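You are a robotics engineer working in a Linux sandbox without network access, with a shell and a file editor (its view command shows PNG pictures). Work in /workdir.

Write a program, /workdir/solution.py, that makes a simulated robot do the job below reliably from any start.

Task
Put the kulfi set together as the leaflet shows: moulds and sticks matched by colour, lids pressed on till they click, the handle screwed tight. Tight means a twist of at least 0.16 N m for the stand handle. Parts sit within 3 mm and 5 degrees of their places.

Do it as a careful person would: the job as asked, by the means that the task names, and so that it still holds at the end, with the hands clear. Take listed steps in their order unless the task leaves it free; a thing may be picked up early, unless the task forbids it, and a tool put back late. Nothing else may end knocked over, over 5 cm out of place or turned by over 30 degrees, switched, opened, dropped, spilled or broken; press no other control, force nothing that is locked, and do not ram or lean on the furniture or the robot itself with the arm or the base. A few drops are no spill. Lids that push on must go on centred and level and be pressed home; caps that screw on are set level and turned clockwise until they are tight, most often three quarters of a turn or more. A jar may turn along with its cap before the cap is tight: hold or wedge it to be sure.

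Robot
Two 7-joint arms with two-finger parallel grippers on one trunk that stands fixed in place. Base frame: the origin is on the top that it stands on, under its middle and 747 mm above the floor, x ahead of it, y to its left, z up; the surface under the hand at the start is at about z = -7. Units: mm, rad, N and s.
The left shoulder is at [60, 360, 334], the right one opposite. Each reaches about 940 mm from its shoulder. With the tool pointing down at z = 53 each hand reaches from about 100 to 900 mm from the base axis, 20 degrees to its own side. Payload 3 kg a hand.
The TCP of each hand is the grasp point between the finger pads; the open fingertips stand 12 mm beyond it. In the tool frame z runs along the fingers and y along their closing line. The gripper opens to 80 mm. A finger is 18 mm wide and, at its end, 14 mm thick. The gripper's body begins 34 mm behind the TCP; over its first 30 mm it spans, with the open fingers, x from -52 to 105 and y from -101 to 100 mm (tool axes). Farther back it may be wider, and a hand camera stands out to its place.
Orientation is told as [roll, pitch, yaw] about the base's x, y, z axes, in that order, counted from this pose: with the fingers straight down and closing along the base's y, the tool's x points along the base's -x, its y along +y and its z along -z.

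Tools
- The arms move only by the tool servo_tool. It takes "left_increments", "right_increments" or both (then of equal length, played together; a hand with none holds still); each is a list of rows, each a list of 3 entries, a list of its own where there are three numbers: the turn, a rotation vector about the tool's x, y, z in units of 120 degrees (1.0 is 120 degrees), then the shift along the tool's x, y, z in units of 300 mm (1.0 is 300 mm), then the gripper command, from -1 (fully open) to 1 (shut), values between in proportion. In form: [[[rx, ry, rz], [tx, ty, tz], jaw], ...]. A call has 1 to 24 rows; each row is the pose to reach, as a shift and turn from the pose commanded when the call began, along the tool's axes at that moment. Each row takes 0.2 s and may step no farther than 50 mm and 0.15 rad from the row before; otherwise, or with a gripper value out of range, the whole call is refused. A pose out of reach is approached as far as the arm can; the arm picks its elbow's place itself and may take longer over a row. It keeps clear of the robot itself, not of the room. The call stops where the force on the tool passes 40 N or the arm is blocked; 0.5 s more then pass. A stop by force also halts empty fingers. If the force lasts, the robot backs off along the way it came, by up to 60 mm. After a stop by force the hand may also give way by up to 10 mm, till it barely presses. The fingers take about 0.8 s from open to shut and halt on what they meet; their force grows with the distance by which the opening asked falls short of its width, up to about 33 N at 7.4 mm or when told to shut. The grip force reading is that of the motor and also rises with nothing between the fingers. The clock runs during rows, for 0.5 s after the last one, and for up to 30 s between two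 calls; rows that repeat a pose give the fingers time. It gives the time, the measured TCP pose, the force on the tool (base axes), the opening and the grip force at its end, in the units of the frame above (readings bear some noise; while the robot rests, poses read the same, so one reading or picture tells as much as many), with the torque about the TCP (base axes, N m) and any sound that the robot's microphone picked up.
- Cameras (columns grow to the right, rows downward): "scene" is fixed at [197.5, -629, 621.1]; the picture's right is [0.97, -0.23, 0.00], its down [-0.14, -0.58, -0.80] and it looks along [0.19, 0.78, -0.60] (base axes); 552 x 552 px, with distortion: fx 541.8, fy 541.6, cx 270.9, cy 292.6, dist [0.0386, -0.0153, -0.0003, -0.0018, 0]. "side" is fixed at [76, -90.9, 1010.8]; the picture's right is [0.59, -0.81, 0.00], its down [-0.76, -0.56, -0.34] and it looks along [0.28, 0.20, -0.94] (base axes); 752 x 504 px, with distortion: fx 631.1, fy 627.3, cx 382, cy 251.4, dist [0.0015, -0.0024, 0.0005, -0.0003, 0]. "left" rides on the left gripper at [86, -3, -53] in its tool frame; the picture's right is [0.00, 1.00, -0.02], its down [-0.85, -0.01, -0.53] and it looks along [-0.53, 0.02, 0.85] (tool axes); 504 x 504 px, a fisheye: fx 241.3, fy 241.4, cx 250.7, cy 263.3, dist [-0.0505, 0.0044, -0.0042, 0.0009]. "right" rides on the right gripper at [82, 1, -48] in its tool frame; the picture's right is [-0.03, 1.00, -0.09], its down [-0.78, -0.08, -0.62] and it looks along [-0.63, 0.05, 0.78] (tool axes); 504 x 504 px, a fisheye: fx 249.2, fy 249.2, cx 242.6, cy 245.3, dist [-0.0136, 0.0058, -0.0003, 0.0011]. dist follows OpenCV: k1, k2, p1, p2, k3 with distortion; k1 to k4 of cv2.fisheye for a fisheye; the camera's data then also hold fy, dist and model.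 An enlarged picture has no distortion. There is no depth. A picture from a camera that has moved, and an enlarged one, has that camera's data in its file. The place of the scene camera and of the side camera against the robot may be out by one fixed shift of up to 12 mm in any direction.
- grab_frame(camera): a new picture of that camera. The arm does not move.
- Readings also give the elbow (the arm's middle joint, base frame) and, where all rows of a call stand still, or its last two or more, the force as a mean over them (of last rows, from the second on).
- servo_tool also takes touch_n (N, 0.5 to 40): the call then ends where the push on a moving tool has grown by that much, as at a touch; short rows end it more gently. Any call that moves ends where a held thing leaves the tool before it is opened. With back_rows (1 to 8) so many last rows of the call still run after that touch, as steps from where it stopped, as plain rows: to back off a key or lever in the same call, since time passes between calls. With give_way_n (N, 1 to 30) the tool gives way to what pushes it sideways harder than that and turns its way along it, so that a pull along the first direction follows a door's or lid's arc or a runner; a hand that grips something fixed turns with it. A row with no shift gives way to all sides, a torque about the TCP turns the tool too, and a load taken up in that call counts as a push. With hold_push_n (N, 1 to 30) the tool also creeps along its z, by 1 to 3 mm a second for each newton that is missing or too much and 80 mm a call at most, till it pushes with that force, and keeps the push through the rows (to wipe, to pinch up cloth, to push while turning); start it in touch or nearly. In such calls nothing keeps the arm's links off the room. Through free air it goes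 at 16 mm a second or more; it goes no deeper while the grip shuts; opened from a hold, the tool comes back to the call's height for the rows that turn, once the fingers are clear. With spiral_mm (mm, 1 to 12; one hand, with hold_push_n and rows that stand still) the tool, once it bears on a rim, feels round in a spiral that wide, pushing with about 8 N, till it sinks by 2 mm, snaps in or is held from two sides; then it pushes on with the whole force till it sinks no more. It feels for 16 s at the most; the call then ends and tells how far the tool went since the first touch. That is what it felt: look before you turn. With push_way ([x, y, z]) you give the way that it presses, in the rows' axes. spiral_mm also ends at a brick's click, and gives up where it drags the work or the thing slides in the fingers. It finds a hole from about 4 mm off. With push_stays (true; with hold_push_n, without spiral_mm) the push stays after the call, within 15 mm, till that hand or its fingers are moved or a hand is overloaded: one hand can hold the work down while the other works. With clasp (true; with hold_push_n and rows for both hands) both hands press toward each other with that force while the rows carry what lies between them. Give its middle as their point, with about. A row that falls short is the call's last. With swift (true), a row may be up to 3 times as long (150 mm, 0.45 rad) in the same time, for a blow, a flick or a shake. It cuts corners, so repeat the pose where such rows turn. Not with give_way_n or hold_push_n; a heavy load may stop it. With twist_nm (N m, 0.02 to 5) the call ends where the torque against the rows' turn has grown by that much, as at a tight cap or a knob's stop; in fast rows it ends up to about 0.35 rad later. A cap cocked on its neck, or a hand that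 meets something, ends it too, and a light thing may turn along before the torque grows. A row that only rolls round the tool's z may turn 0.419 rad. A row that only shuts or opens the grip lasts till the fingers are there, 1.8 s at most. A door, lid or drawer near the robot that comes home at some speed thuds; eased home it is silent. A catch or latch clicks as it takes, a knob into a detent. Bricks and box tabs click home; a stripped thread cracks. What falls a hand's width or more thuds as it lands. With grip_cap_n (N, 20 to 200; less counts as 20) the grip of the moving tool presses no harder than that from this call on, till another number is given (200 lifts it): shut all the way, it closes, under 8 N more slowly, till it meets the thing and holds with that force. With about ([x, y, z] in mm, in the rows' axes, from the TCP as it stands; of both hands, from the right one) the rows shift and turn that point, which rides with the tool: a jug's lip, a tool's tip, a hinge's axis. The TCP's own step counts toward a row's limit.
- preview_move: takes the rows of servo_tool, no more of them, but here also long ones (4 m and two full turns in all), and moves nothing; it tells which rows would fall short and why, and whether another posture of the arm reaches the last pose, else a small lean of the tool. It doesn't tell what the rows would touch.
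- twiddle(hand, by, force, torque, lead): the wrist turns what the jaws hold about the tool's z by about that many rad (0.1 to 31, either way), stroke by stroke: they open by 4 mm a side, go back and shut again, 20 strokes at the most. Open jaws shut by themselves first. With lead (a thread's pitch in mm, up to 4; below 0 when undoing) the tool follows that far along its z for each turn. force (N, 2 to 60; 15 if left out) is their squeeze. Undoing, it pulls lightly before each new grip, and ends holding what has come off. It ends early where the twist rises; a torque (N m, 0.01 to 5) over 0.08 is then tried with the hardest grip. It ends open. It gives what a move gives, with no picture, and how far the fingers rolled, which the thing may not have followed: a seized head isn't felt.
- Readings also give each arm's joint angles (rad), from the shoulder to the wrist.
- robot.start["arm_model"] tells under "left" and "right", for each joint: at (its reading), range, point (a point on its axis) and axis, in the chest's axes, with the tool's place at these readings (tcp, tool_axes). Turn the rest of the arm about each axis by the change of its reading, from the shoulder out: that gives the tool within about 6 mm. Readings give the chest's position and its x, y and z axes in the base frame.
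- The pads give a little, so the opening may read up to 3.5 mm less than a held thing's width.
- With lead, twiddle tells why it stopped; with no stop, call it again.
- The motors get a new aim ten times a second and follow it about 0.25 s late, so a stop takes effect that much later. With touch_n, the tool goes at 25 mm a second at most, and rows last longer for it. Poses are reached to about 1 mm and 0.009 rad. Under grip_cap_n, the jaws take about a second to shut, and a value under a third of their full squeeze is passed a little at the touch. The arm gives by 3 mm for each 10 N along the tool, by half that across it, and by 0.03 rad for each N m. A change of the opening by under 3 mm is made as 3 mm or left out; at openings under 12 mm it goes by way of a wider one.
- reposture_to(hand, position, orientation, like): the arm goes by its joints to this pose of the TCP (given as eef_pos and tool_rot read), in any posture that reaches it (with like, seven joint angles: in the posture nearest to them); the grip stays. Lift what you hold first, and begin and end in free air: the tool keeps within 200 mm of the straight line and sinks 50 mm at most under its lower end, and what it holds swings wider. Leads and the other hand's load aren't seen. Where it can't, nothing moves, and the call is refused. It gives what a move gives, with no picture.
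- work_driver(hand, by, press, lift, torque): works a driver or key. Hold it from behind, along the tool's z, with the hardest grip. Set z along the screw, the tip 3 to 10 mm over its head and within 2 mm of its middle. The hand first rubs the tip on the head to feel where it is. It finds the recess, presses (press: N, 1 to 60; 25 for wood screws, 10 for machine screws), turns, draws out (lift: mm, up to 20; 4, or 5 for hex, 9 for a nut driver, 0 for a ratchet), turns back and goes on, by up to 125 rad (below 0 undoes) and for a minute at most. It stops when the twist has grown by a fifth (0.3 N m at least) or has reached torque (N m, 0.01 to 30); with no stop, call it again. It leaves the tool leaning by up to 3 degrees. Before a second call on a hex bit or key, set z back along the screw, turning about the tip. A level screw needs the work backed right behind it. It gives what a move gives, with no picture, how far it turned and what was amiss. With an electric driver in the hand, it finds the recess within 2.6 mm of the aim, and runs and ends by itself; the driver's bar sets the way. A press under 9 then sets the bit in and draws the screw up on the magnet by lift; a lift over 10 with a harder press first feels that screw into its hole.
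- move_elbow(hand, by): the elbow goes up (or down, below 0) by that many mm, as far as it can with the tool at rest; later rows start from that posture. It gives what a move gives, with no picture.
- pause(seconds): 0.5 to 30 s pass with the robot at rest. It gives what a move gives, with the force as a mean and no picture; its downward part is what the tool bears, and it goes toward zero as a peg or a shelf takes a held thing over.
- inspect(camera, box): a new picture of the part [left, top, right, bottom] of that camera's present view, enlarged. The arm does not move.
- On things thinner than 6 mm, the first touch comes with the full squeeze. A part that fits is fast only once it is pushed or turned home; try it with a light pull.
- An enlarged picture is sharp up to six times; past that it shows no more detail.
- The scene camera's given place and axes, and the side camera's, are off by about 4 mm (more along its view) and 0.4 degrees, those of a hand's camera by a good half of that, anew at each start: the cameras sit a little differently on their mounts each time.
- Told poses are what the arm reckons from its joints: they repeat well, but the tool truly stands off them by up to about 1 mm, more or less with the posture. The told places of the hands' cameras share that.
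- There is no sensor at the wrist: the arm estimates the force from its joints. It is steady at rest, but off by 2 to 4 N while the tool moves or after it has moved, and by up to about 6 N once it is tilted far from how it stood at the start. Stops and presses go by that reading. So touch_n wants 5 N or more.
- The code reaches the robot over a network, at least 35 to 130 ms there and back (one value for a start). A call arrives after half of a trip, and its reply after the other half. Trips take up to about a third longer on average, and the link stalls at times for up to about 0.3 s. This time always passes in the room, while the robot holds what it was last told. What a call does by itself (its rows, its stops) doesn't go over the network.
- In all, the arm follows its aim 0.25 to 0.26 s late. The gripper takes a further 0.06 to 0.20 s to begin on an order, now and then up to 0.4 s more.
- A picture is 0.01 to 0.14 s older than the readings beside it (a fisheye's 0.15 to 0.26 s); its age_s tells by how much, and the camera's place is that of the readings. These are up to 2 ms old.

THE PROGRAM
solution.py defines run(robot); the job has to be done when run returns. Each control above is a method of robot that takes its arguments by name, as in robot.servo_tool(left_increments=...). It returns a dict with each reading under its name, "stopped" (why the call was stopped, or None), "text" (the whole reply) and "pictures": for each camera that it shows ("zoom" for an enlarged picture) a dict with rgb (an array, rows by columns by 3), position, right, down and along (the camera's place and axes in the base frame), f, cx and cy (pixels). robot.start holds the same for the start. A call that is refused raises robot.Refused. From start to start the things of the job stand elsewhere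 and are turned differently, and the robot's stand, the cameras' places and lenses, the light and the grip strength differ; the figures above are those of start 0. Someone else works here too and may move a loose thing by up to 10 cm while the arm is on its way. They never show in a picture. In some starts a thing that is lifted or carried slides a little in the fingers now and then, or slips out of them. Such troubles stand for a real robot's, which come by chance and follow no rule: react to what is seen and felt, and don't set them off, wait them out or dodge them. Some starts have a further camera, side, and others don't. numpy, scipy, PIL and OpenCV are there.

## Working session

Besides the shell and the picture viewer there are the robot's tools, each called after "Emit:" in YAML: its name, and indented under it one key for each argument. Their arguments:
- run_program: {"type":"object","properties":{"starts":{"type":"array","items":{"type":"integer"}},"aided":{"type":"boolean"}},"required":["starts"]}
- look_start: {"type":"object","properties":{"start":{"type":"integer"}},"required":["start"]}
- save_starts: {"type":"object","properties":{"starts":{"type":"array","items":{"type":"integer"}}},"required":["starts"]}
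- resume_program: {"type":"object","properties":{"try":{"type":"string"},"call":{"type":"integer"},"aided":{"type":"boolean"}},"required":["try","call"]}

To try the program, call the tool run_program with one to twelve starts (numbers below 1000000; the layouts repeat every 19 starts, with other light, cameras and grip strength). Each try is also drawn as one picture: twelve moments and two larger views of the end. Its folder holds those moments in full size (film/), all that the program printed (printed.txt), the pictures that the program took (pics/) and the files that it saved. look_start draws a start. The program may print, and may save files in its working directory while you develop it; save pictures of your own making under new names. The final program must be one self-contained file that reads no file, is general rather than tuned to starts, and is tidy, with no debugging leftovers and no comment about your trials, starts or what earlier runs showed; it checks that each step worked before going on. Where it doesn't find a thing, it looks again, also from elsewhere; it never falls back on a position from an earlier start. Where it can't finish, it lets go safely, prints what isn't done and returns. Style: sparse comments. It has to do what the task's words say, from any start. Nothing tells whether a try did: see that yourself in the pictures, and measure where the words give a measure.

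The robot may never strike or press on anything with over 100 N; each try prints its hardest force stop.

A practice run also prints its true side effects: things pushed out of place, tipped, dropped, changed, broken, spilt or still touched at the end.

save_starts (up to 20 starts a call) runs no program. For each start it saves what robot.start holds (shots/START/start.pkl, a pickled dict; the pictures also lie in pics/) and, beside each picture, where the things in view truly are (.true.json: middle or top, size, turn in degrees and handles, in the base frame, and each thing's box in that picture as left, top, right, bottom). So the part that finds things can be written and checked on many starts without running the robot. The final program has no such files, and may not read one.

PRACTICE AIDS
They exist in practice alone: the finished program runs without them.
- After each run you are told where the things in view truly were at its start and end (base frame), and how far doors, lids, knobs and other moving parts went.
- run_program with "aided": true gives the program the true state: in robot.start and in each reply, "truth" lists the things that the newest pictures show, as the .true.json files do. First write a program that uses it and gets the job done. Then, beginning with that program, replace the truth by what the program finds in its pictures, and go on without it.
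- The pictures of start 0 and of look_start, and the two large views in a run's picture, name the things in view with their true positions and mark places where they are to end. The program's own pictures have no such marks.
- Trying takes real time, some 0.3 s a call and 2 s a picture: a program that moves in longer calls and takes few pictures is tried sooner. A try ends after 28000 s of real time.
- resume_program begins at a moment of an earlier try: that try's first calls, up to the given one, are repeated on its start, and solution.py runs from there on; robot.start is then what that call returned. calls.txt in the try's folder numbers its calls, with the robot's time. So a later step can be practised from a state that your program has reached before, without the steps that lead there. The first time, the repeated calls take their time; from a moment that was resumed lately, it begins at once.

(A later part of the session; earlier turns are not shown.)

```bash
cd /workdir; ls runs | tail -15; wc -l dev/*.py; tail -20 runs/026_start152/printed.txt; tail -12 runs/026_start152/calls.txt | cut -c1-250; ls runs/026_start152
```

```text
024_start146
024_start147
025_start124
026_start148
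026_start149
026_start150
026_start151
026_start152
026_start153
026_start154
026_start155
026_start156
026_start157
026_start158
026_start159
   276 dev/a_geom.py
   479 dev/b_vision.py
   226 dev/c_arm.py
  1989 dev/clean.py
   283 dev/d_plan.py
   725 dev/e_job.py
    12 dev/ed.py
     9 dev/ex.py
    25 dev/kin.py
    51 dev/lib0.py
    44 dev/mc.py
    12 dev/mcv.py
    24 dev/mcw.py
    13 dev/ov.py
    44 dev/rec.py
    25 dev/rect.py
    12 dev/rs.py
    37 dev/shape.py
    17 dev/sheet.py
    13 dev/sl.py
    30 dev/st.py
    12 dev/sv.py
    31 dev/t1.py
     7 dev/t10.py
    14 dev/t11.py
    14 dev/t12.py
    12 dev/t13.py
     6 dev/t14.py
    10 dev/t15.py
    10 dev/t2.py
    31 dev/t3.py
    24 dev/t4.py
    15 dev/t5.py
    12 dev/t6.py
    20 dev/t7.py
    47 dev/t8.py
    20 dev/t9.py
    13 dev/tr.py
    29 dev/why.py
   125 dev/z_debug.py
  4798 total
642 1197.6 s servo_tool
643 1199.0 s servo_tool
644 1200.3 s servo_tool
645 1203.5 s servo_tool
646 1206.5 s servo_tool
647 1211.7 s servo_tool
648 1213.7 s servo_tool
649 1214.6 s servo_tool
650 1215.5 s servo_tool
651 1220.5 s servo_tool
652 1223.4 s servo_tool
653 1225.6 s servo_tool
calls.txt
film
film.png
pics
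printed.txt
solution.py
```

```bash
cd /workdir; cat runs/026_start152/printed.txt | head; ls -la runs/026_start152 runs/026_start152/film; ls runs/026_start152/pics | wc -l; ls -la --time-style=full-iso runs/026_start152/pics | tail -8; tail -60 runs/026_start152/calls.txt | tr '\n' ';'; for r in runs/026_*; do echo $r $(wc -l < $r/calls.txt) $(tail -1 $r/calls.txt) $(ls $r/pics | wc -l); done
```

```text
runs/026_start152:
total 1252
drwxr-xr-x   4 agent agent    4096 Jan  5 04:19 .
drwxr-xr-x 105 agent agent    4096 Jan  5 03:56 ..
-rw-r--r--   1 agent agent   14248 Jan  1  1970 calls.txt
drwxr-xr-x   2 agent agent    4096 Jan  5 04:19 film
-rw-r--r--   1 agent agent 1126018 Jan  1  1970 film.png
drwxr-xr-x   2 agent agent   12288 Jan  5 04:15 pics
-rw-r--r--   1 agent agent       0 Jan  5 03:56 printed.txt
-rw-r--r--   1 agent agent  113123 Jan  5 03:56 solution.py

runs/026_start152/film:
total 2312
drwxr-xr-x 2 agent agent   4096 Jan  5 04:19 .
drwxr-xr-x 4 agent agent   4096 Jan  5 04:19 ..
-rw-r--r-- 1 agent agent 208748 Jan  1  1970 00_0s.png
-rw-r--r-- 1 agent agent 202272 Jan  1  1970 01_34s.png
-rw-r--r-- 1 agent agent 202332 Jan  1  1970 02_65s.png
-rw-r--r-- 1 agent agent 185916 Jan  1  1970 03_112s.png
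-rw-r--r-- 1 agent agent 183733 Jan  1  1970 04_163s.png
-rw-r--r-- 1 agent agent 182483 Jan  1  1970 05_212s.png
-rw-r--r-- 1 agent agent 181639 Jan  1  1970 06_382s.png
-rw-r--r-- 1 agent agent 202886 Jan  1  1970 07_486s.png
-rw-r--r-- 1 agent agent 191047 Jan  1  1970 08_676s.png
-rw-r--r-- 1 agent agent 199342 Jan  1  1970 09_947s.png
-rw-r--r-- 1 agent agent 194367 Jan  1  1970 10_1054s.png
-rw-r--r-- 1 agent agent 204001 Jan  1  1970 11_1226s.png
306
-rw-r--r-- 1 agent agent    272 1970-01-01 00:00:00.000000000 +0000 671_right.json
-rw-r--r-- 1 agent agent 369088 1970-01-01 00:00:00.000000000 +0000 671_right.png
-rw-r--r-- 1 agent agent    195 1970-01-01 00:00:00.000000000 +0000 672_zoom.json
-rw-r--r-- 1 agent agent 333922 1970-01-01 00:00:00.000000000 +0000 672_zoom.png
-rw-r--r-- 1 agent agent    196 1970-01-01 00:00:00.000000000 +0000 676_zoom.json
-rw-r--r-- 1 agent agent 327004 1970-01-01 00:00:00.000000000 +0000 676_zoom.png
-rw-r--r-- 1 agent agent    194 1970-01-01 00:00:00.000000000 +0000 687_zoom.json
-rw-r--r-- 1 agent agent 345907 1970-01-01 00:00:00.000000000 +0000 687_zoom.png
594 1110.6 s servo_tool;595 1114.1 s servo_tool;596 1114.9 s servo_tool;597 1116.2 s pause;598 1116.3 s grab_frame;599 1116.5 s inspect;600 1117.5 s servo_tool;601 1121.3 s servo_tool;602 1122.2 s servo_tool;603 1123.4 s pause;604 1123.6 s grab_frame;605 1123.8 s inspect;606 1128.9 s servo_tool;607 1134.0 s servo_tool;608 1135.0 s servo_tool;609 1135.9 s servo_tool;610 1136.8 s servo_tool;611 1139.6 s servo_tool;612 1140.5 s servo_tool;613 1142.1 s reposture_to;614 1143.0 s servo_tool;615 1148.0 s servo_tool;616 1149.4 s servo_tool;617 1150.3 s servo_tool;618 1151.7 s servo_tool;619 1153.1 s pause;620 1153.2 s grab_frame;621 1153.4 s inspect;622 1154.4 s servo_tool;623 1160.8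 s servo_tool;624 1162.0 s pause;625 1162.2 s inspect;626 1163.1 s servo_tool;627 1165.5 s servo_tool;628 1167.5 s servo_tool;629 1169.4 s servo_tool;630 1172.3 s servo_tool;631 1177.5 s servo_tool;632 1180.2 s servo_tool;633 1181.0 s servo_tool;634 1182.3 s pause;635 1182.4 s inspect;636 1183.5 s servo_tool;637 1188.5 s servo_tool;638 1190.3 s servo_tool;639 1191.2 s servo_tool;640 1192.5 s servo_tool;641 1194.7 s servo_tool;642 1197.6 s servo_tool;643 1199.0 s servo_tool;644 1200.3 s servo_tool;645 1203.5 s servo_tool;646 1206.5 s servo_tool;647 1211.7 s servo_tool;648 1213.7 s servo_tool;649 1214.6 s servo_tool;650 1215.5 s servo_tool;651 1220.5 s servo_tool;652 1223.4 s servo_tool;653 1225.6 s servo_tool;runs/026_start148 1110 1110 1847.5 s servo_tool 564
runs/026_start149 1234 1234 2099.3 s servo_tool 634
runs/026_start150 1617 1617 2999.1 s servo_tool 676
runs/026_start151 870 870 1550.2 s servo_tool 438
runs/026_start152 653 653 1225.6 s servo_tool 306
runs/026_start153 871 871 1499.6 s servo_tool 438
runs/026_start154 903 903 1535.8 s servo_tool 458
runs/026_start155 817 817 1361.7 s servo_tool 422
runs/026_start156 814 814 1380.6 s servo_tool 422
runs/026_start157 863 863 1481.4 s servo_tool 434
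runs/026_start158 1111 1111 2084.8 s servo_tool 544
runs/026_start159 905 905 1587.0 s servo_tool 444
```

```bash
cd /workdir; cat dev/e_job.py
```

```text
class Bench:
    """What is known of the table, and the ways to get about on it and to look at it."""

    def __init__(self, robot):
        self.arms = left, right = Arm(robot, "left"), Arm(robot, "right")
        left.other, right.other = right, left
        self.parked = set()
        self.stand = self.background = None
        self.middle, self.far = np.array([300.0, 0.0, 0.0]), 445.0
        self.loose, self.unsure, self.mistakes, self.sockets, self.views = [], [], [], [], []
        self.ledges = np.zeros(Relief.SHAPE, bool)
        self.secured, self.failures = set(), []

    def bodies(self):
        if not self.views:
            return [Body("unknown", None, 1, self.middle)]
        return self.stand.solids() + self.loose + self.sockets

    def relief(self, without=()):
        return Relief(self.middle, self.far, self.ledges, [body for body in self.bodies() if body not in without])

    def travel(self, arm, place, axes):
        """Takes the hand up and over everything, to the pose or to the lowest safe place above it."""
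        relief = self.relief()
        points = np.vstack(arm.surface(80) + ((arm.held.hull(),) if arm.held else ()))
        ceiling = self.middle[2] + relief.CEILING
        place = place + UP * np.clip(relief.headroom(place + points @ axes.T), 0, ceiling - place[2])
        change = arm.chain.inverse(place[None], axes[None])[0][0] - arm.joints
        joints = arm.joints + np.outer(np.linspace(0, 1, 41), change)
        places, turns = arm.chain.forward(joints)[:2]
        safe = places[:, 2] + np.maximum(relief.headroom(places[:, None] + points @ turns.swapaxes(1, 2)),
                                         30 - relief.wrist_room(arm.chain.wrist_points(joints)))
        pace = max(np.linalg.norm(np.diff(places, axis=0), axis=1).max() / 36,
                   np.linalg.norm(rotvec(turns[1:] @ turns[:-1].swapaxes(1, 2)), axis=1).max() / 0.13)
        first, last = np.clip([arm.place[2], place[2]], safe.max(), ceiling)
        shares = eased(int(1.5 * (40 * pace + abs(last - first) / 100)) + 2)
        places, turns = arm.chain.forward(arm.joints + np.outer(shares, change))[:2]
        places[:, 2] = first + shares * (last - first)
        self.parked.discard(arm)
        arm.follow(arm.line(np.r_[arm.place[:2], first], arm.axes, 30))
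        arm.follow(list(zip(places, turns)))
        arm.move(place, axes, 30)

    def park(self, arm):
        if arm not in self.parked:
            self.travel(arm, arm.rest_place, TOOL_DOWN)
            self.parked.add(arm)

    def bring(self, arm, place, axes):
        self.park(arm.other)
        if arm.twist() > (0.9 if arm.held else 0.6):
            self.travel(arm, np.array([460, 250 * arm.outward, 320.0]), TOOL_DOWN)
            arm.untwist()
        self.travel(arm, np.array(place, float), axes)

    def overview(self, arm):
        if not arm.held and arm.opening < 80:
            arm.set_jaws(80)
        view = arm.look()
        view.mask_hand([arm.carried(view.tool)] if arm.held else [])
        return view

    def bounds(self):
        return (10 if self.background else 110, self.middle[0] + 300), (self.middle[1] - 600, self.middle[1] + 600)

    def spot_stand(self, views):
        """Finds the stand in these pictures. Tells whether it did."""
        moves = freedom([3, 3, 0 if self.stand else 10], [0, 0, 0.04])
        fits = [fit_outline([view], guess, moves) for view in views
                for guess in (search_stand(view, self.bounds(), self.stand), self.stand) if guess]
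        fits = [fit for fit in fits if fit[1] > 0.6 and sorted(fit[0].colours) == sorted(2 * RING_COLOURS)]
        if fits:
            best = max(fits, key=lambda fit: fit[1])[0]
            steps = np.rint(rotvec((self.stand or best).axes @ best.axes.T)[2] * 3 / np.pi) + np.arange(-1, 2)
            turned = [best.moved(0, UP * step * np.pi / 3, best.foot) for step in steps]
            self.stand = max(turned, key=lambda stand: colour_match(views, stand))
        return bool(fits)

    def find_stand(self):
        self.stand = None
        for ahead, aside in ((420, 200), (480, 300), (380, 140)):
            views = []
            for arm in sorted(self.arms, key=lambda arm: arm.outward * arm.place[1]):
                self.travel(arm, np.array([ahead, arm.outward * aside, 280.0]), tool_axes(0, 0.35))
                views.append(self.overview(arm))
            if self.spot_stand(views):
                return
        raise Trouble("the stand is nowhere to be seen")

    def mark_out(self):
        """Lays the work area and the arms' rest places round the stand."""
        self.middle, self.far = self.stand.foot, self.stand.foot[0] + 145
        for arm, least in zip(self.arms, (350, 470)):
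            x, y, _ = arm.chain.shoulder
            aside = arm.outward * max(arm.outward * self.middle[1] + 470, least)
            arm.rest_place = np.array([x + np.sqrt(420 ** 2 - min((aside - y) ** 2, 1.2e5)), aside, 300])

    def vantage_poses(self, arm, point, count):
        """Tool poses from which the camera sees the point in ways as different as can be."""
        yaw, pitch, distance = (v.ravel() for v in np.meshgrid(np.radians(np.arange(0, 360, 15)),
                                                               [-0.15, 0.2, 0.45], [200, 300]))
        axes = np.array([tool_axes(*angles) for angles in zip(yaw, pitch)])
        places = point - distance[:, None] * (axes @ arm.eye_axes[:, 2]) - axes @ arm.eye
        points = places[:, None] + np.vstack(arm.surface(80)) @ axes.swapaxes(1, 2)
        relief = self.relief()
        places[:, 2] += np.maximum(relief.headroom(points), 0)
        joints, ease = arm.reach(places, axes)
        rows = np.flatnonzero((ease > 0.3) & relief.admits(points) & (points[..., 0].max(1) < relief.far + 100))
        if len(rows) < count:
            return []
        traits = np.c_[axes.reshape(-1, 9), 3 * pitch, distance / 80][rows]
        chosen = [0]
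        while len(chosen) < count:
            chosen.append(np.linalg.norm(traits[:, None] - traits[chosen], axis=2).min(1).argmax())
        return [(places[row], axes[row]) for row in sorted(rows[chosen], key=lambda row: joints[row, 6])]

    def calibrate(self):
        """Measures the stand's place and size, and the errors of the hand cameras' given places."""
        sightings = []
        for arm in self.arms:
            for pose in self.vantage_poses(arm, self.stand.centre, 6):
                with suppress(Trouble):
                    self.bring(arm, *pose)
                rough, _ = fit_outline([arm.look()], self.stand, freedom([6, 6, 8], [0, 0, 0.03]))
                view = arm.zoom(rough)
                stand, quality = fit_outline([view], rough, freedom([2, 2, 3], [0.02] * 3))
                if quality > 0.6:
                    self.stand = rough
                    sightings.append((self.arms.index(arm), view, stand.ring_centres()))
            if sum(camera == self.arms.index(arm) for camera, _, _ in sightings) < 4:
                raise Trouble("the stand's rings can't be made out")
        self.stand, errors, misfit = adjust(self.stand, sightings)
        if misfit > 4:
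            raise Trouble("the pictures of the stand don't agree")
        self.middle = np.r_[self.middle[:2], self.stand.foot[2]]
        for arm, error in zip(self.arms, errors):
            arm.eye_error = error

    def wanted(self):
        """How many parts of each kind and colour have to lie about."""
        counts = Counter((kind, self.stand.seat(kind, ring).colour) for kind in ORDER for ring in self.stand.vacant(kind))
        return counts - Counter((arm.held.kind, arm.held.colour) for arm in self.arms if arm.held)

    def survey(self):
        """Looks over the whole table and finds the stand and the loose parts."""
        views, sure = [], [part for part in self.loose if part not in self.unsure]
        for ahead, offsets in ((70, (390, 240, 90)), (170, (430, 300, 160, 30))):
            for arm in sorted(self.arms, key=lambda arm: arm in self.parked):
                for offset in offsets[::-1] if arm not in self.parked else offsets:
                    place = [max(self.middle[0], 310) + ahead, self.middle[1] + arm.outward * offset, 260]
                    self.bring(arm, place, tool_axes(0, 0.35))
                    views.append(self.overview(arm))
            if self.spot_stand(views) and self.spot_parts(views, sure):
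                break
        if self.views is not views:
            raise Trouble("the stand is nowhere to be seen")

    def spot_parts(self, views, sure):
        """Tells whether all parts show. Those that have moved or could not be taken need a closer look."""
        wanted = self.wanted()
        standing, self.unsure = find_parts(views, wanted, self.stand, self.bounds(), self.mistakes, self.background)
        self.loose = standing + self.unsure
        for part in standing:
            missed = any(np.linalg.norm((failed.place - part.foot)[:2]) < 15 for _, failed in self.failures)
            if missed or (self.background and not any(map(part.resembles, sure))):
                self.unsure.append(part)
            else:
                self.note_socket(part)
        if not self.views:
            self.far = max(self.far, leaflet_foot(views, self.stand) - 5)
        self.views = views
        self.ledges = find_ledges(views, self.bodies(), zip(Relief.CORNER, Relief.CORNER + Relief.SHAPE), self.middle[2])
        if not self.background and len(standing) == sum(wanted.values()):
            self.background = [view.without(self.bodies()) for view in views]
        return len(self.loose) == sum(wanted.values())

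    def note_socket(self, part):
        """A stick that stands on the tray does so in a socket."""
        if part.kind == "stick" and part.upright and part.foot[2] < self.middle[2] + 12:
            self.sockets = [socket for socket in self.sockets if np.linalg.norm(socket.foot - part.foot) > 20]
            self.sockets.append(Body("socket", None, part.scale, part.foot + 25 * (part.axis - UP)))

    def examine(self, guess):
        """Measures from several sides a part that seems to have fallen."""
        arm = min(self.arms, key=lambda arm: (not self.vantage_poses(arm, guess.centre, 3), bool(arm.held),
                                              abs(np.linalg.norm(guess.centre - arm.chain.shoulder) - 560)))
        views = []
        for pose in self.vantage_poses(arm, guess.centre, 3):
            with suppress(Trouble):
                self.bring(arm, *pose)
                self.overview(arm)
                views.append(arm.zoom(guess, 25))
                views[-1].mask_hand([arm.carried(views[-1].tool)] if arm.held else [])
        self.loose.remove(guess)
        self.unsure.remove(guess)
        search = PartSearch(guess.at(self.stand.foot), views if len(views) > 1 else self.views, self.bodies())
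        options = search.refined([(0.7, guess), (0.7, guess.at(guess.top, -guess.axis))]
                                 + search.tumbled(guess.centre[:2, None] + [-55, 55]))
        score, part = max(options, key=lambda option: option[0] + 0.05 * option[1].upright)
        if score < 0.65:
            self.mistakes.append(guess)
            raise Trouble(f"what looked like the {guess} is something else")
        self.book(part)

    def book(self, part):
        """Enters a part that has been measured as home or as loose."""
        ring = self.stand.ring_at(part)
        seat = self.stand.seat(part.kind, ring)
        level = min(part.height, self.stand.scale * ENTRY_HEIGHT["stick"] - (seat.foot - self.stand.foot)[2])
        miss = part.foot + level * (part.axis - UP) - seat.foot
        if (np.hypot(*miss[:2]) < 3.2 and abs(miss[2]) < 2.2 and part.colour == seat.colour
                and ring in self.stand.ready(part.kind)
                and (part.kind in ("mould", "stick") or (part.kind, ring) in self.secured)):
            self.stand.fitted.add((part.kind, ring))
        else:
            self.loose.append(part)

    def locate(self, arm, part, error, lean=0.003):
        """Measures a part from close by."""
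        view = arm.zoom(part)
        blockers = [body for body in self.bodies() if not body.resembles(part)]
        blockers += [arm.carried(view.tool)] if arm.held else []
        if abs(part.axis[2]) > 0.98:
            lean = lean if part.upright and part.kind != "stick" else max(lean, 0.02)
            moves = freedom([error, error, error / 2], [lean, lean, 0])
        else:
            moves = freedom([error, error, 0.4], [0.01, 0.01, 0.04])
        found, quality = fit_outline([view], part, moves, blockers)
        if quality < 0.5:
            raise Trouble(f"the {part} is not where it was")
        return found

    def locate_stand(self, arm, view, error):
        blockers = self.loose + ([arm.carried(view.tool)] if arm.held else [])
        stand, quality = fit_outline([view], self.stand, freedom([error, error, 0], [0, 0, error / 60]), blockers)
        if quality < 0.5:
            raise Trouble("the stand is not where it was")
        self.stand = stand

    def locate_held(self, arm):
        """Measures how the part sits in the fingers. Tells whether it has slid in them."""
        squash = np.clip((arm.width + PAD_GIVE) / arm.grip.width, 0.94, 1) if arm.held.kind == "mould" else 1
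        view = arm.zoom(arm.carried(arm.measured))
        part, quality = fit_held(view, arm.carried(view.tool), squash, 1)
        if quality < 0.72:
            rough = search_held(arm.zoom(part, 25), arm.carried(view.tool), squash)
            again = fit_held(arm.zoom(rough), rough, squash, 1.5)
            if again[1] > quality + 0.08:
                part, quality = again
        if quality < 0.4 or not between_pads(view, part, squash):
            return False
        arm.attach(part, view.tool)
        lean = np.arctan2(arm.held.axis[0], -arm.held.axis[2])
        planned = arm.held.at(arm.grip.foot, UP @ tool_axes(0, arm.grip.lean))
        slid = np.linalg.norm((arm.held.top - planned.top)[::2]) > 3 or np.cos(lean - arm.grip.lean) < np.cos(0.07)
        if slid:
            arm.grip = arm.grip._replace(foot=tuple(arm.held.foot * [1, 0, 1]), lean=lean)
        return slid


class Job(Bench):
    """The steps of the assembly."""

    MOST_TROUBLES, MOST_REPEATS, MOST_STEPS = 30, 5, 130
    CRAMPED = 250
    HOVER = {"handle": 25, "mould": 25, "lid": 38, "stick": 14}

    def __init__(self, robot):
        super().__init__(robot)
        self.attempt = []
        self.steps = iter(range(self.MOST_STEPS))

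    def planner(self, without=()):
        return Planner(self.arms, self.relief(without), self.failures)

    def free_spots(self, part):
        """Flat places, the roomiest and handiest first, where the part can be set down."""
        _, y, z = self.middle
        grid = ground_grid(((150, self.far), (y - 420, y + 420)), 2, z)
        spots = grid[roughness(self.views, grid, part.radii[0] + 13) < 0.035]
        spots = spots[(spots[:, 0] > 190) & (spots[:, 0] < self.far - 40) & (np.abs(spots[:, 1] - y) < 380)]
< truncated lines 282-400 >
...part for part in parts if part.upright]), key=COST)
        if best.cost > 24:
            best = min(best, self.best_relocation(planner, parts), *(self.best_shove(planner, part) for part in parts),
                       *(self.best_removal(planner, part) for part in parts if not planner.pick_ups(part)), key=COST)
        if best.cost == np.inf:
            raise Trouble(f"no {kind} can be reached")
        return best

    def fetch(self, plan):
        arm, grip, part = plan.arm, plan.grip, plan.part
        self.attempt = [(arm, plan.start)]
        self.bring(arm, plan.start.place, plan.start.axes)
        arm.set_jaws(grip.width + GRASP_PLAY)
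        arm.clicked = False

        def aim():
            rotation = turn(swing(plan.part.axis, part.axis))
            place = part.foot + rotation @ (plan.start.place - plan.part.foot)
            arm.move(np.r_[place[:2], arm.place[2]], rotation @ plan.start.axes)
            return place

        arm.look()
        part = self.locate(arm, part, 4)
        hover = np.r_[aim()[:2], part.hull()[:, 2].max() + FINGERTIP + 18]
        if not arm.sink(hover):
            raise Trouble(f"the hand met something above the {part}")
        arm.settle()
        part = self.locate(arm, part, 2)
        place = aim()
        if arm.feel(place - 3 * grip.lands * UP, 6 if grip.lands else 8, gentle=9 if grip.lands else 4):
            if arm.place[2] > place[2] + 4:
                self.attempt.append((None, plan.start))
                raise Trouble(f"the hand met something beside the {part}")
            arm.move(arm.place + 0.6 * UP)
        arm.set_jaws(0)
        if not -6 < arm.width - grip.width < 3:
            arm.set_jaws(grip.width + GRASP_PLAY)
            raise Trouble(f"the fingers missed the {part}")
        self.loose.remove(plan.part)
        self.note_socket(part)
        arm.grip = grip
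        arm.attach(part, arm.measured)
        arm.held = arm.held.at(arm.held.foot * [1, 0, 1], unit(arm.held.axis * [1, 0, 1]))
        ring = self.stand.ring_at(part)
        rest = self.stand.seat(part.kind, ring).foot - part.foot
        if part.kind in ("handle", "lid") and grip.final and np.hypot(*rest[:2]) < 4 and -rest[2] < self.depth(part) - 3:
            if self.push_home(arm, arm.place + rest * UP):
                return self.finish(arm, ring)
        self.lift(arm, part)

    def lift(self, arm, part):
        """Raises a part, having drawn it out from under whatever it could catch on."""
        hull = part.hull(48)
        for body in self.bodies():
            away = min((hull - body.centre) * [1, 1, 0], key=np.linalg.norm)
            missing = body.radius + 3 - np.linalg.norm(away)
            if missing > 0 and body.upright and body.top[2] > hull[:, 2].max() + 5:
                arm.feel(arm.place + min(missing + 1, 15) * unit(away) + UP)
        arm.move(arm.place + 40 * (part.axis if part.upright else UP), step=12)

    def remove(self, plan):
        self.fetch(plan)
        if plan.arm.held:
            self.put_aside(plan.arm)

    def rearrange(self, plan):
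        """Moves something along the table, and looks where it has got to."""
        arm = plan.arm
        self.failures.append((arm, plan.start))
        self.bring(arm, plan.start.place, plan.start.axes)
        {Shove: self.shove, Drag: self.drag, Relocation: self.carry_stand}[type(plan)](arm, plan)
        arm.move(arm.place + 50 * UP, step=15)
        self.survey()

    def shove(self, arm, plan):
        arm.set_jaws(0)
        if arm.feel(plan.start.place, 6, gentle=9):
            if arm.place[2] > plan.start.place[2] + 6:
                raise Trouble(f"the hand met something beside the {plan.part}")
            arm.move(arm.place + 1.5 * UP)
        arm.feel(arm.place + plan.stroke, 6)
        arm.move(arm.place - 3 * unit(plan.stroke))

    def drag(self, arm, plan):
        """The fingers feel for the lid again after each short pull, because one that leans sinks under them."""
        arm.set_jaws(0)
        lowest = plan.part.hull()[:, 2].min() + FINGERTIP + 3
        if not arm.sink(plan.start.place + 40 * UP):
            raise Trouble(f"the hand met something above the {plan.part}")
        for pull in (5, 5, 5, np.linalg.norm(plan.stroke) - 15):
            arm.feel(np.r_[arm.place[:2], min(lowest, arm.place[2] - 1)], 6, gentle=35)
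            arm.feel(arm.place + pull * unit(plan.stroke) - UP, 9)

    def carry_stand(self, arm, plan):
        """Carries the stand, just clear of the table, to another place."""
        width = side_grip(plan.part, 0, 0.0).width
        arm.set_jaws(width + GRASP_PLAY)
        self.locate_stand(arm, arm.look(), 4)
        place = plan.start.place + (self.stand.foot - plan.part.foot) * [1, 1, 0]
        arm.move(np.r_[place[:2], arm.place[2]])
        if arm.feel(place, gentle=4) and arm.place[2] > place[2] + 4:
            raise Trouble("the hand met something above the stand")
        arm.set_jaws(0)
        if abs(arm.width - width) < 5:
            arm.move(arm.place + 6 * UP, step=3)
            arm.feel(arm.place + plan.stroke, 10)
            arm.feel(arm.place - 7 * UP, 12, gentle=7)
        arm.set_jaws(width + GRASP_PLAY)

    def hand_over(self, giver):
        """Passes a lid that was taken upside down to the other hand, which takes it the right way up."""
        taker = giver.other
        if taker.held:
            self.put_aside(taker)
        self.bring(giver, *easier_pose(giver, giver.held.at([400, 0, self.middle[2] + 320], taker.outward * Y), 0))
        giver.settle()
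        self.locate_held(giver)
        lid = giver.carried(giver.measured)
        taker.grip = side_grip(lid, 0, 0.0)
        place, axes = easier_pose(taker, lid, np.pi / 2)
        self.travel(taker, place + 120 * lid.axis, axes)
        taker.set_jaws(taker.grip.width + 2 * GRASP_PLAY)
        taker.move(place + 50 * lid.axis, step=15)
        taker.feel(place, 10)
        if np.linalg.norm(taker.measured[0] - place) < 5:
            taker.set_jaws(0)
        if abs(taker.width - taker.grip.width) < 4:
            giver.held = None
            taker.attach(lid, taker.measured)
        (giver if taker.held else taker).set_jaws(taker.grip.width + 2 * GRASP_PLAY)
        taker.move(place + 120 * lid.axis, step=15)
        if not taker.held:
            raise Trouble(f"the {lid} could not be handed over")

    def deliver(self, arm):
        if arm.held.kind == "lid" and np.cos(arm.grip.lean) < 0:
            return self.hand_over(arm)
        planner = self.planner()
        for goals, good_enough in zip(self.goal_sets(planner, arm.held), (4, 14, np.inf)):
            cost, goal, end = planner.delivery(arm, goals)
            if cost < good_enough:
                break
        else:
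            self.put_aside(arm)
            raise Trouble("a part had to be put aside for a new grip")
        self.attempt = [(arm, end)]
        self.bring(arm, end.place, end.axes)
        view = arm.look()
        if self.locate_held(arm):
            return
        if goals[goal]:
            self.set_down(arm, goal)
        else:
            ring = self.stand.ring_at(goal)
            with suppress(Trouble):
                self.locate_stand(arm, view, 4)
            self.fit_in(arm, ring)

    def align(self, arm, goal):
        """Brings the held part in line above `goal`. Gives the tool's place once the part is down there."""
        axes = turn(swing(arm.carried().axis, goal.axis)) @ arm.axes
        place = goal.foot - axes @ arm.held.foot
        arm.move(place + UP * (arm.carried().foot - goal.foot)[2], axes, 10)
        return place

    def release(self, arm):
        part, arm.held = arm.carried(arm.measured), None
        self.loose.append(part)
        arm.set_jaws(arm.grip.width + RELEASE_PLAY)
        arm.move(np.r_[arm.place[:2], part.hull()[:, 2].max() + FINGERTIP + 25], step=15)
        return self.loose.pop()

    def set_down(self, arm, spot):
        if not arm.sink(self.align(arm, spot) + (45 if spot.kind == "stick" else 25) * UP):
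            raise Trouble(f"something is in the way of the {spot}")
        arm.settle()
        self.locate_held(arm)
        touched = arm.feel(self.align(arm, spot) - 8 * UP, 6, gentle=18)
        points = np.vstack([arm.held.hull(), arm.surface(arm.grip.width)[0]])
        if not touched or (arm.place + points @ arm.axes.T)[:, 2].min() > self.middle[2] + TRAY_FLOOR + 5:
            raise Trouble(f"the {spot} found no flat place")
        arm.move(arm.place + 0.3 * UP)
        self.loose.append(spot.at(self.release(arm).foot, spot.axis))

    def depth(self, part):
        """How far a part goes into its seat."""
        return self.stand.scale * (ENTRY_HEIGHT[part.kind] - SEAT_HEIGHT[part.kind])

    def target(self, arm, kind, ring):
        """The seat of the held part, measured on what it goes into."""
        if kind not in HOSTS:
            self.locate_stand(arm, arm.zoom(self.stand), 1.5)
            return self.stand.seat(kind, ring)
        seat, host = self.stand.seat(kind, ring), self.stand.seat(HOSTS[kind], ring)
        return seat.at(seat.foot + (self.locate(arm, host, 1.5).top - host.top) * [1, 1, 0])

    def fit_in(self, arm, ring):
        seat = self.stand.seat(arm.held.kind, ring)
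        hover = self.align(arm, seat) + UP * (self.depth(seat) + self.HOVER[seat.kind])
        if not arm.sink(hover):
            raise Trouble(f"something is in the way of the {seat}")
        for _ in range(3):
            arm.settle()
            if self.locate_held(arm):
                return
            if self.push_home(arm, self.align(arm, self.target(arm, seat.kind, ring))):
                return self.finish(arm, ring)
            arm.move(np.r_[arm.place[:2], hover[2]], step=15)
        raise Trouble(f"the {seat} does not go in")

    def push_home(self, arm, place):
        """Lowers the held part into its seat by touch. Tells whether it got there."""
        kind, depth = arm.held.kind, self.depth(arm.held)
        if not arm.feel(place - 7 * UP, 6, gentle=min(depth, 6) + 13):
            return False
        short = arm.place[2] - place[2]
        if kind == "handle":
            return short < depth - 3
        if kind == "lid":
            for force in (24, 31, 36):
                if arm.clicked or short > depth - 1:
                    break
                arm.feel(arm.place - 19 * UP, force, gentle=19)
            return arm.clicked or arm.place[2] - place[2] < 0.8
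        if kind == "stick" and short < depth - 8:
            arm.feel(place - 10 * UP, 14, gentle=19)
            return arm.place[2] - place[2] < 2.5
        return short < 1.6

    def finish(self, arm, ring):
        """Lets go of a part that has gone into its seat, and checks that it is home."""
        kind = arm.held.kind
        if kind == "handle":
            self.screw_tight(arm)
        else:
            self.secured.add((kind, ring))
            self.release(arm)
        self.loose.append(self.stand.seat(kind, ring))
        self.locate_stand(arm, arm.look(), 4)
        part = self.locate(arm, self.stand.seat(kind, ring), 2, lean=0.03)
        self.loose.pop()
        self.book(part)

    def screw_tight(self, arm):
        upright = turn(swing(arm.axes[:, 2], -UP)) @ arm.axes
        knob = arm.carried().foot[2] + GRIP_SITES["handle"][0][0] * self.stand.scale + PAD_MIDDLE
        centred = np.r_[self.stand.foot[:2], knob]
        arm.held = None
        if np.linalg.norm(centred - arm.place) > 2 or arm.axes[2, 2] > -np.cos(0.03):
            arm.set_jaws(arm.grip.width + GRASP_PLAY)
            arm.move(centred, upright, 10)
        for _ in range(4):
            arm.twiddle(12, TIGHT_TORQUE)
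            if arm.reply["stopped"]:
                break
        if "torque asked" in (arm.reply["stopped"] or ""):
            self.secured.add(("handle", None))
        arm.move(arm.place + 45 * UP, step=15)

    def assemble(self):
        self.survey()
        for _ in self.steps:
            kinds = [kind for kind in ORDER if self.stand.vacant(kind)]
            if not kinds:
                return
            unsure = [part for part in self.unsure if part.kind == kinds[0]]
            loaded = [arm for arm in self.arms if arm.held and arm.held.kind == kinds[0]]
            if unsure:
                self.examine(unsure[0])
            elif loaded:
                self.deliver(loaded[0])
            else:
                plan = self.choose(kinds[0])
                {Transfer: self.fetch, Removal: self.remove}.get(type(plan), self.rearrange)(plan)

    def put_aside(self, arm):
        spots = self.free_spots(arm.held)
        poses = [arm.held.at(spot) for spot in spots if arm.held.kind != "stick"]
        poses += [arm.held.laid(spot, bearing) for spot in spots[:4] for bearing in np.radians(np.arange(0, 360, 60))]
        cost, goal, end = self.planner().delivery(arm, {pose: 1 if pose.upright else 5 for pose in poses})
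        if cost < np.inf:
            self.bring(arm, end.place, end.axes)
            self.set_down(arm, goal)
        elif spots:
            spot = spots[arm.reach(spots + 100 * UP, np.tile(TOOL_DOWN, (len(spots), 1, 1)))[1].argmax()]
            self.bring(arm, spot, TOOL_DOWN)
            arm.feel(spot, 6)
            self.release(arm)

    def leave(self):
        """Empties the hands and takes them clear."""
        for arm in sorted(self.arms, key=lambda arm: arm in self.parked):
            for step in [self.put_aside] * 2 + [self.park] * 2:
                if arm.held or step == self.park:
                    try:
                        step(arm)
                    except Trouble as trouble:
                        print(f"While leaving: {trouble}.")

    def run(self):
        marked, calibrated, troubles = False, False, []
        while len(troubles) < self.MOST_TROUBLES and max(Counter(troubles).values(), default=0) < self.MOST_REPEATS:
            try:
                if not calibrated:
                    self.find_stand()
                    if not marked:
                        self.mark_out()
                    marked = True
                    self.calibrate()
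                    calibrated = True
                self.assemble()
                break
            except (Trouble, np.linalg.LinAlgError) as trouble:
                print(f"Looking again: {trouble}.")
                troubles.append((str(trouble), len(self.secured)))
                self.failures, self.attempt = self.failures + self.attempt, []
        self.leave()
        if not calibrated:
            print("Not done: the stand could not be measured, so no part is fitted.")
            return
        missing = [str(self.stand.seat(kind, ring)) for kind in ORDER for ring in self.stand.vacant(kind)]
        print(f"Not done: {', '.join(missing)}." if missing else "The kulfi set is assembled.")


def run(robot):
    Job(robot).run()
```

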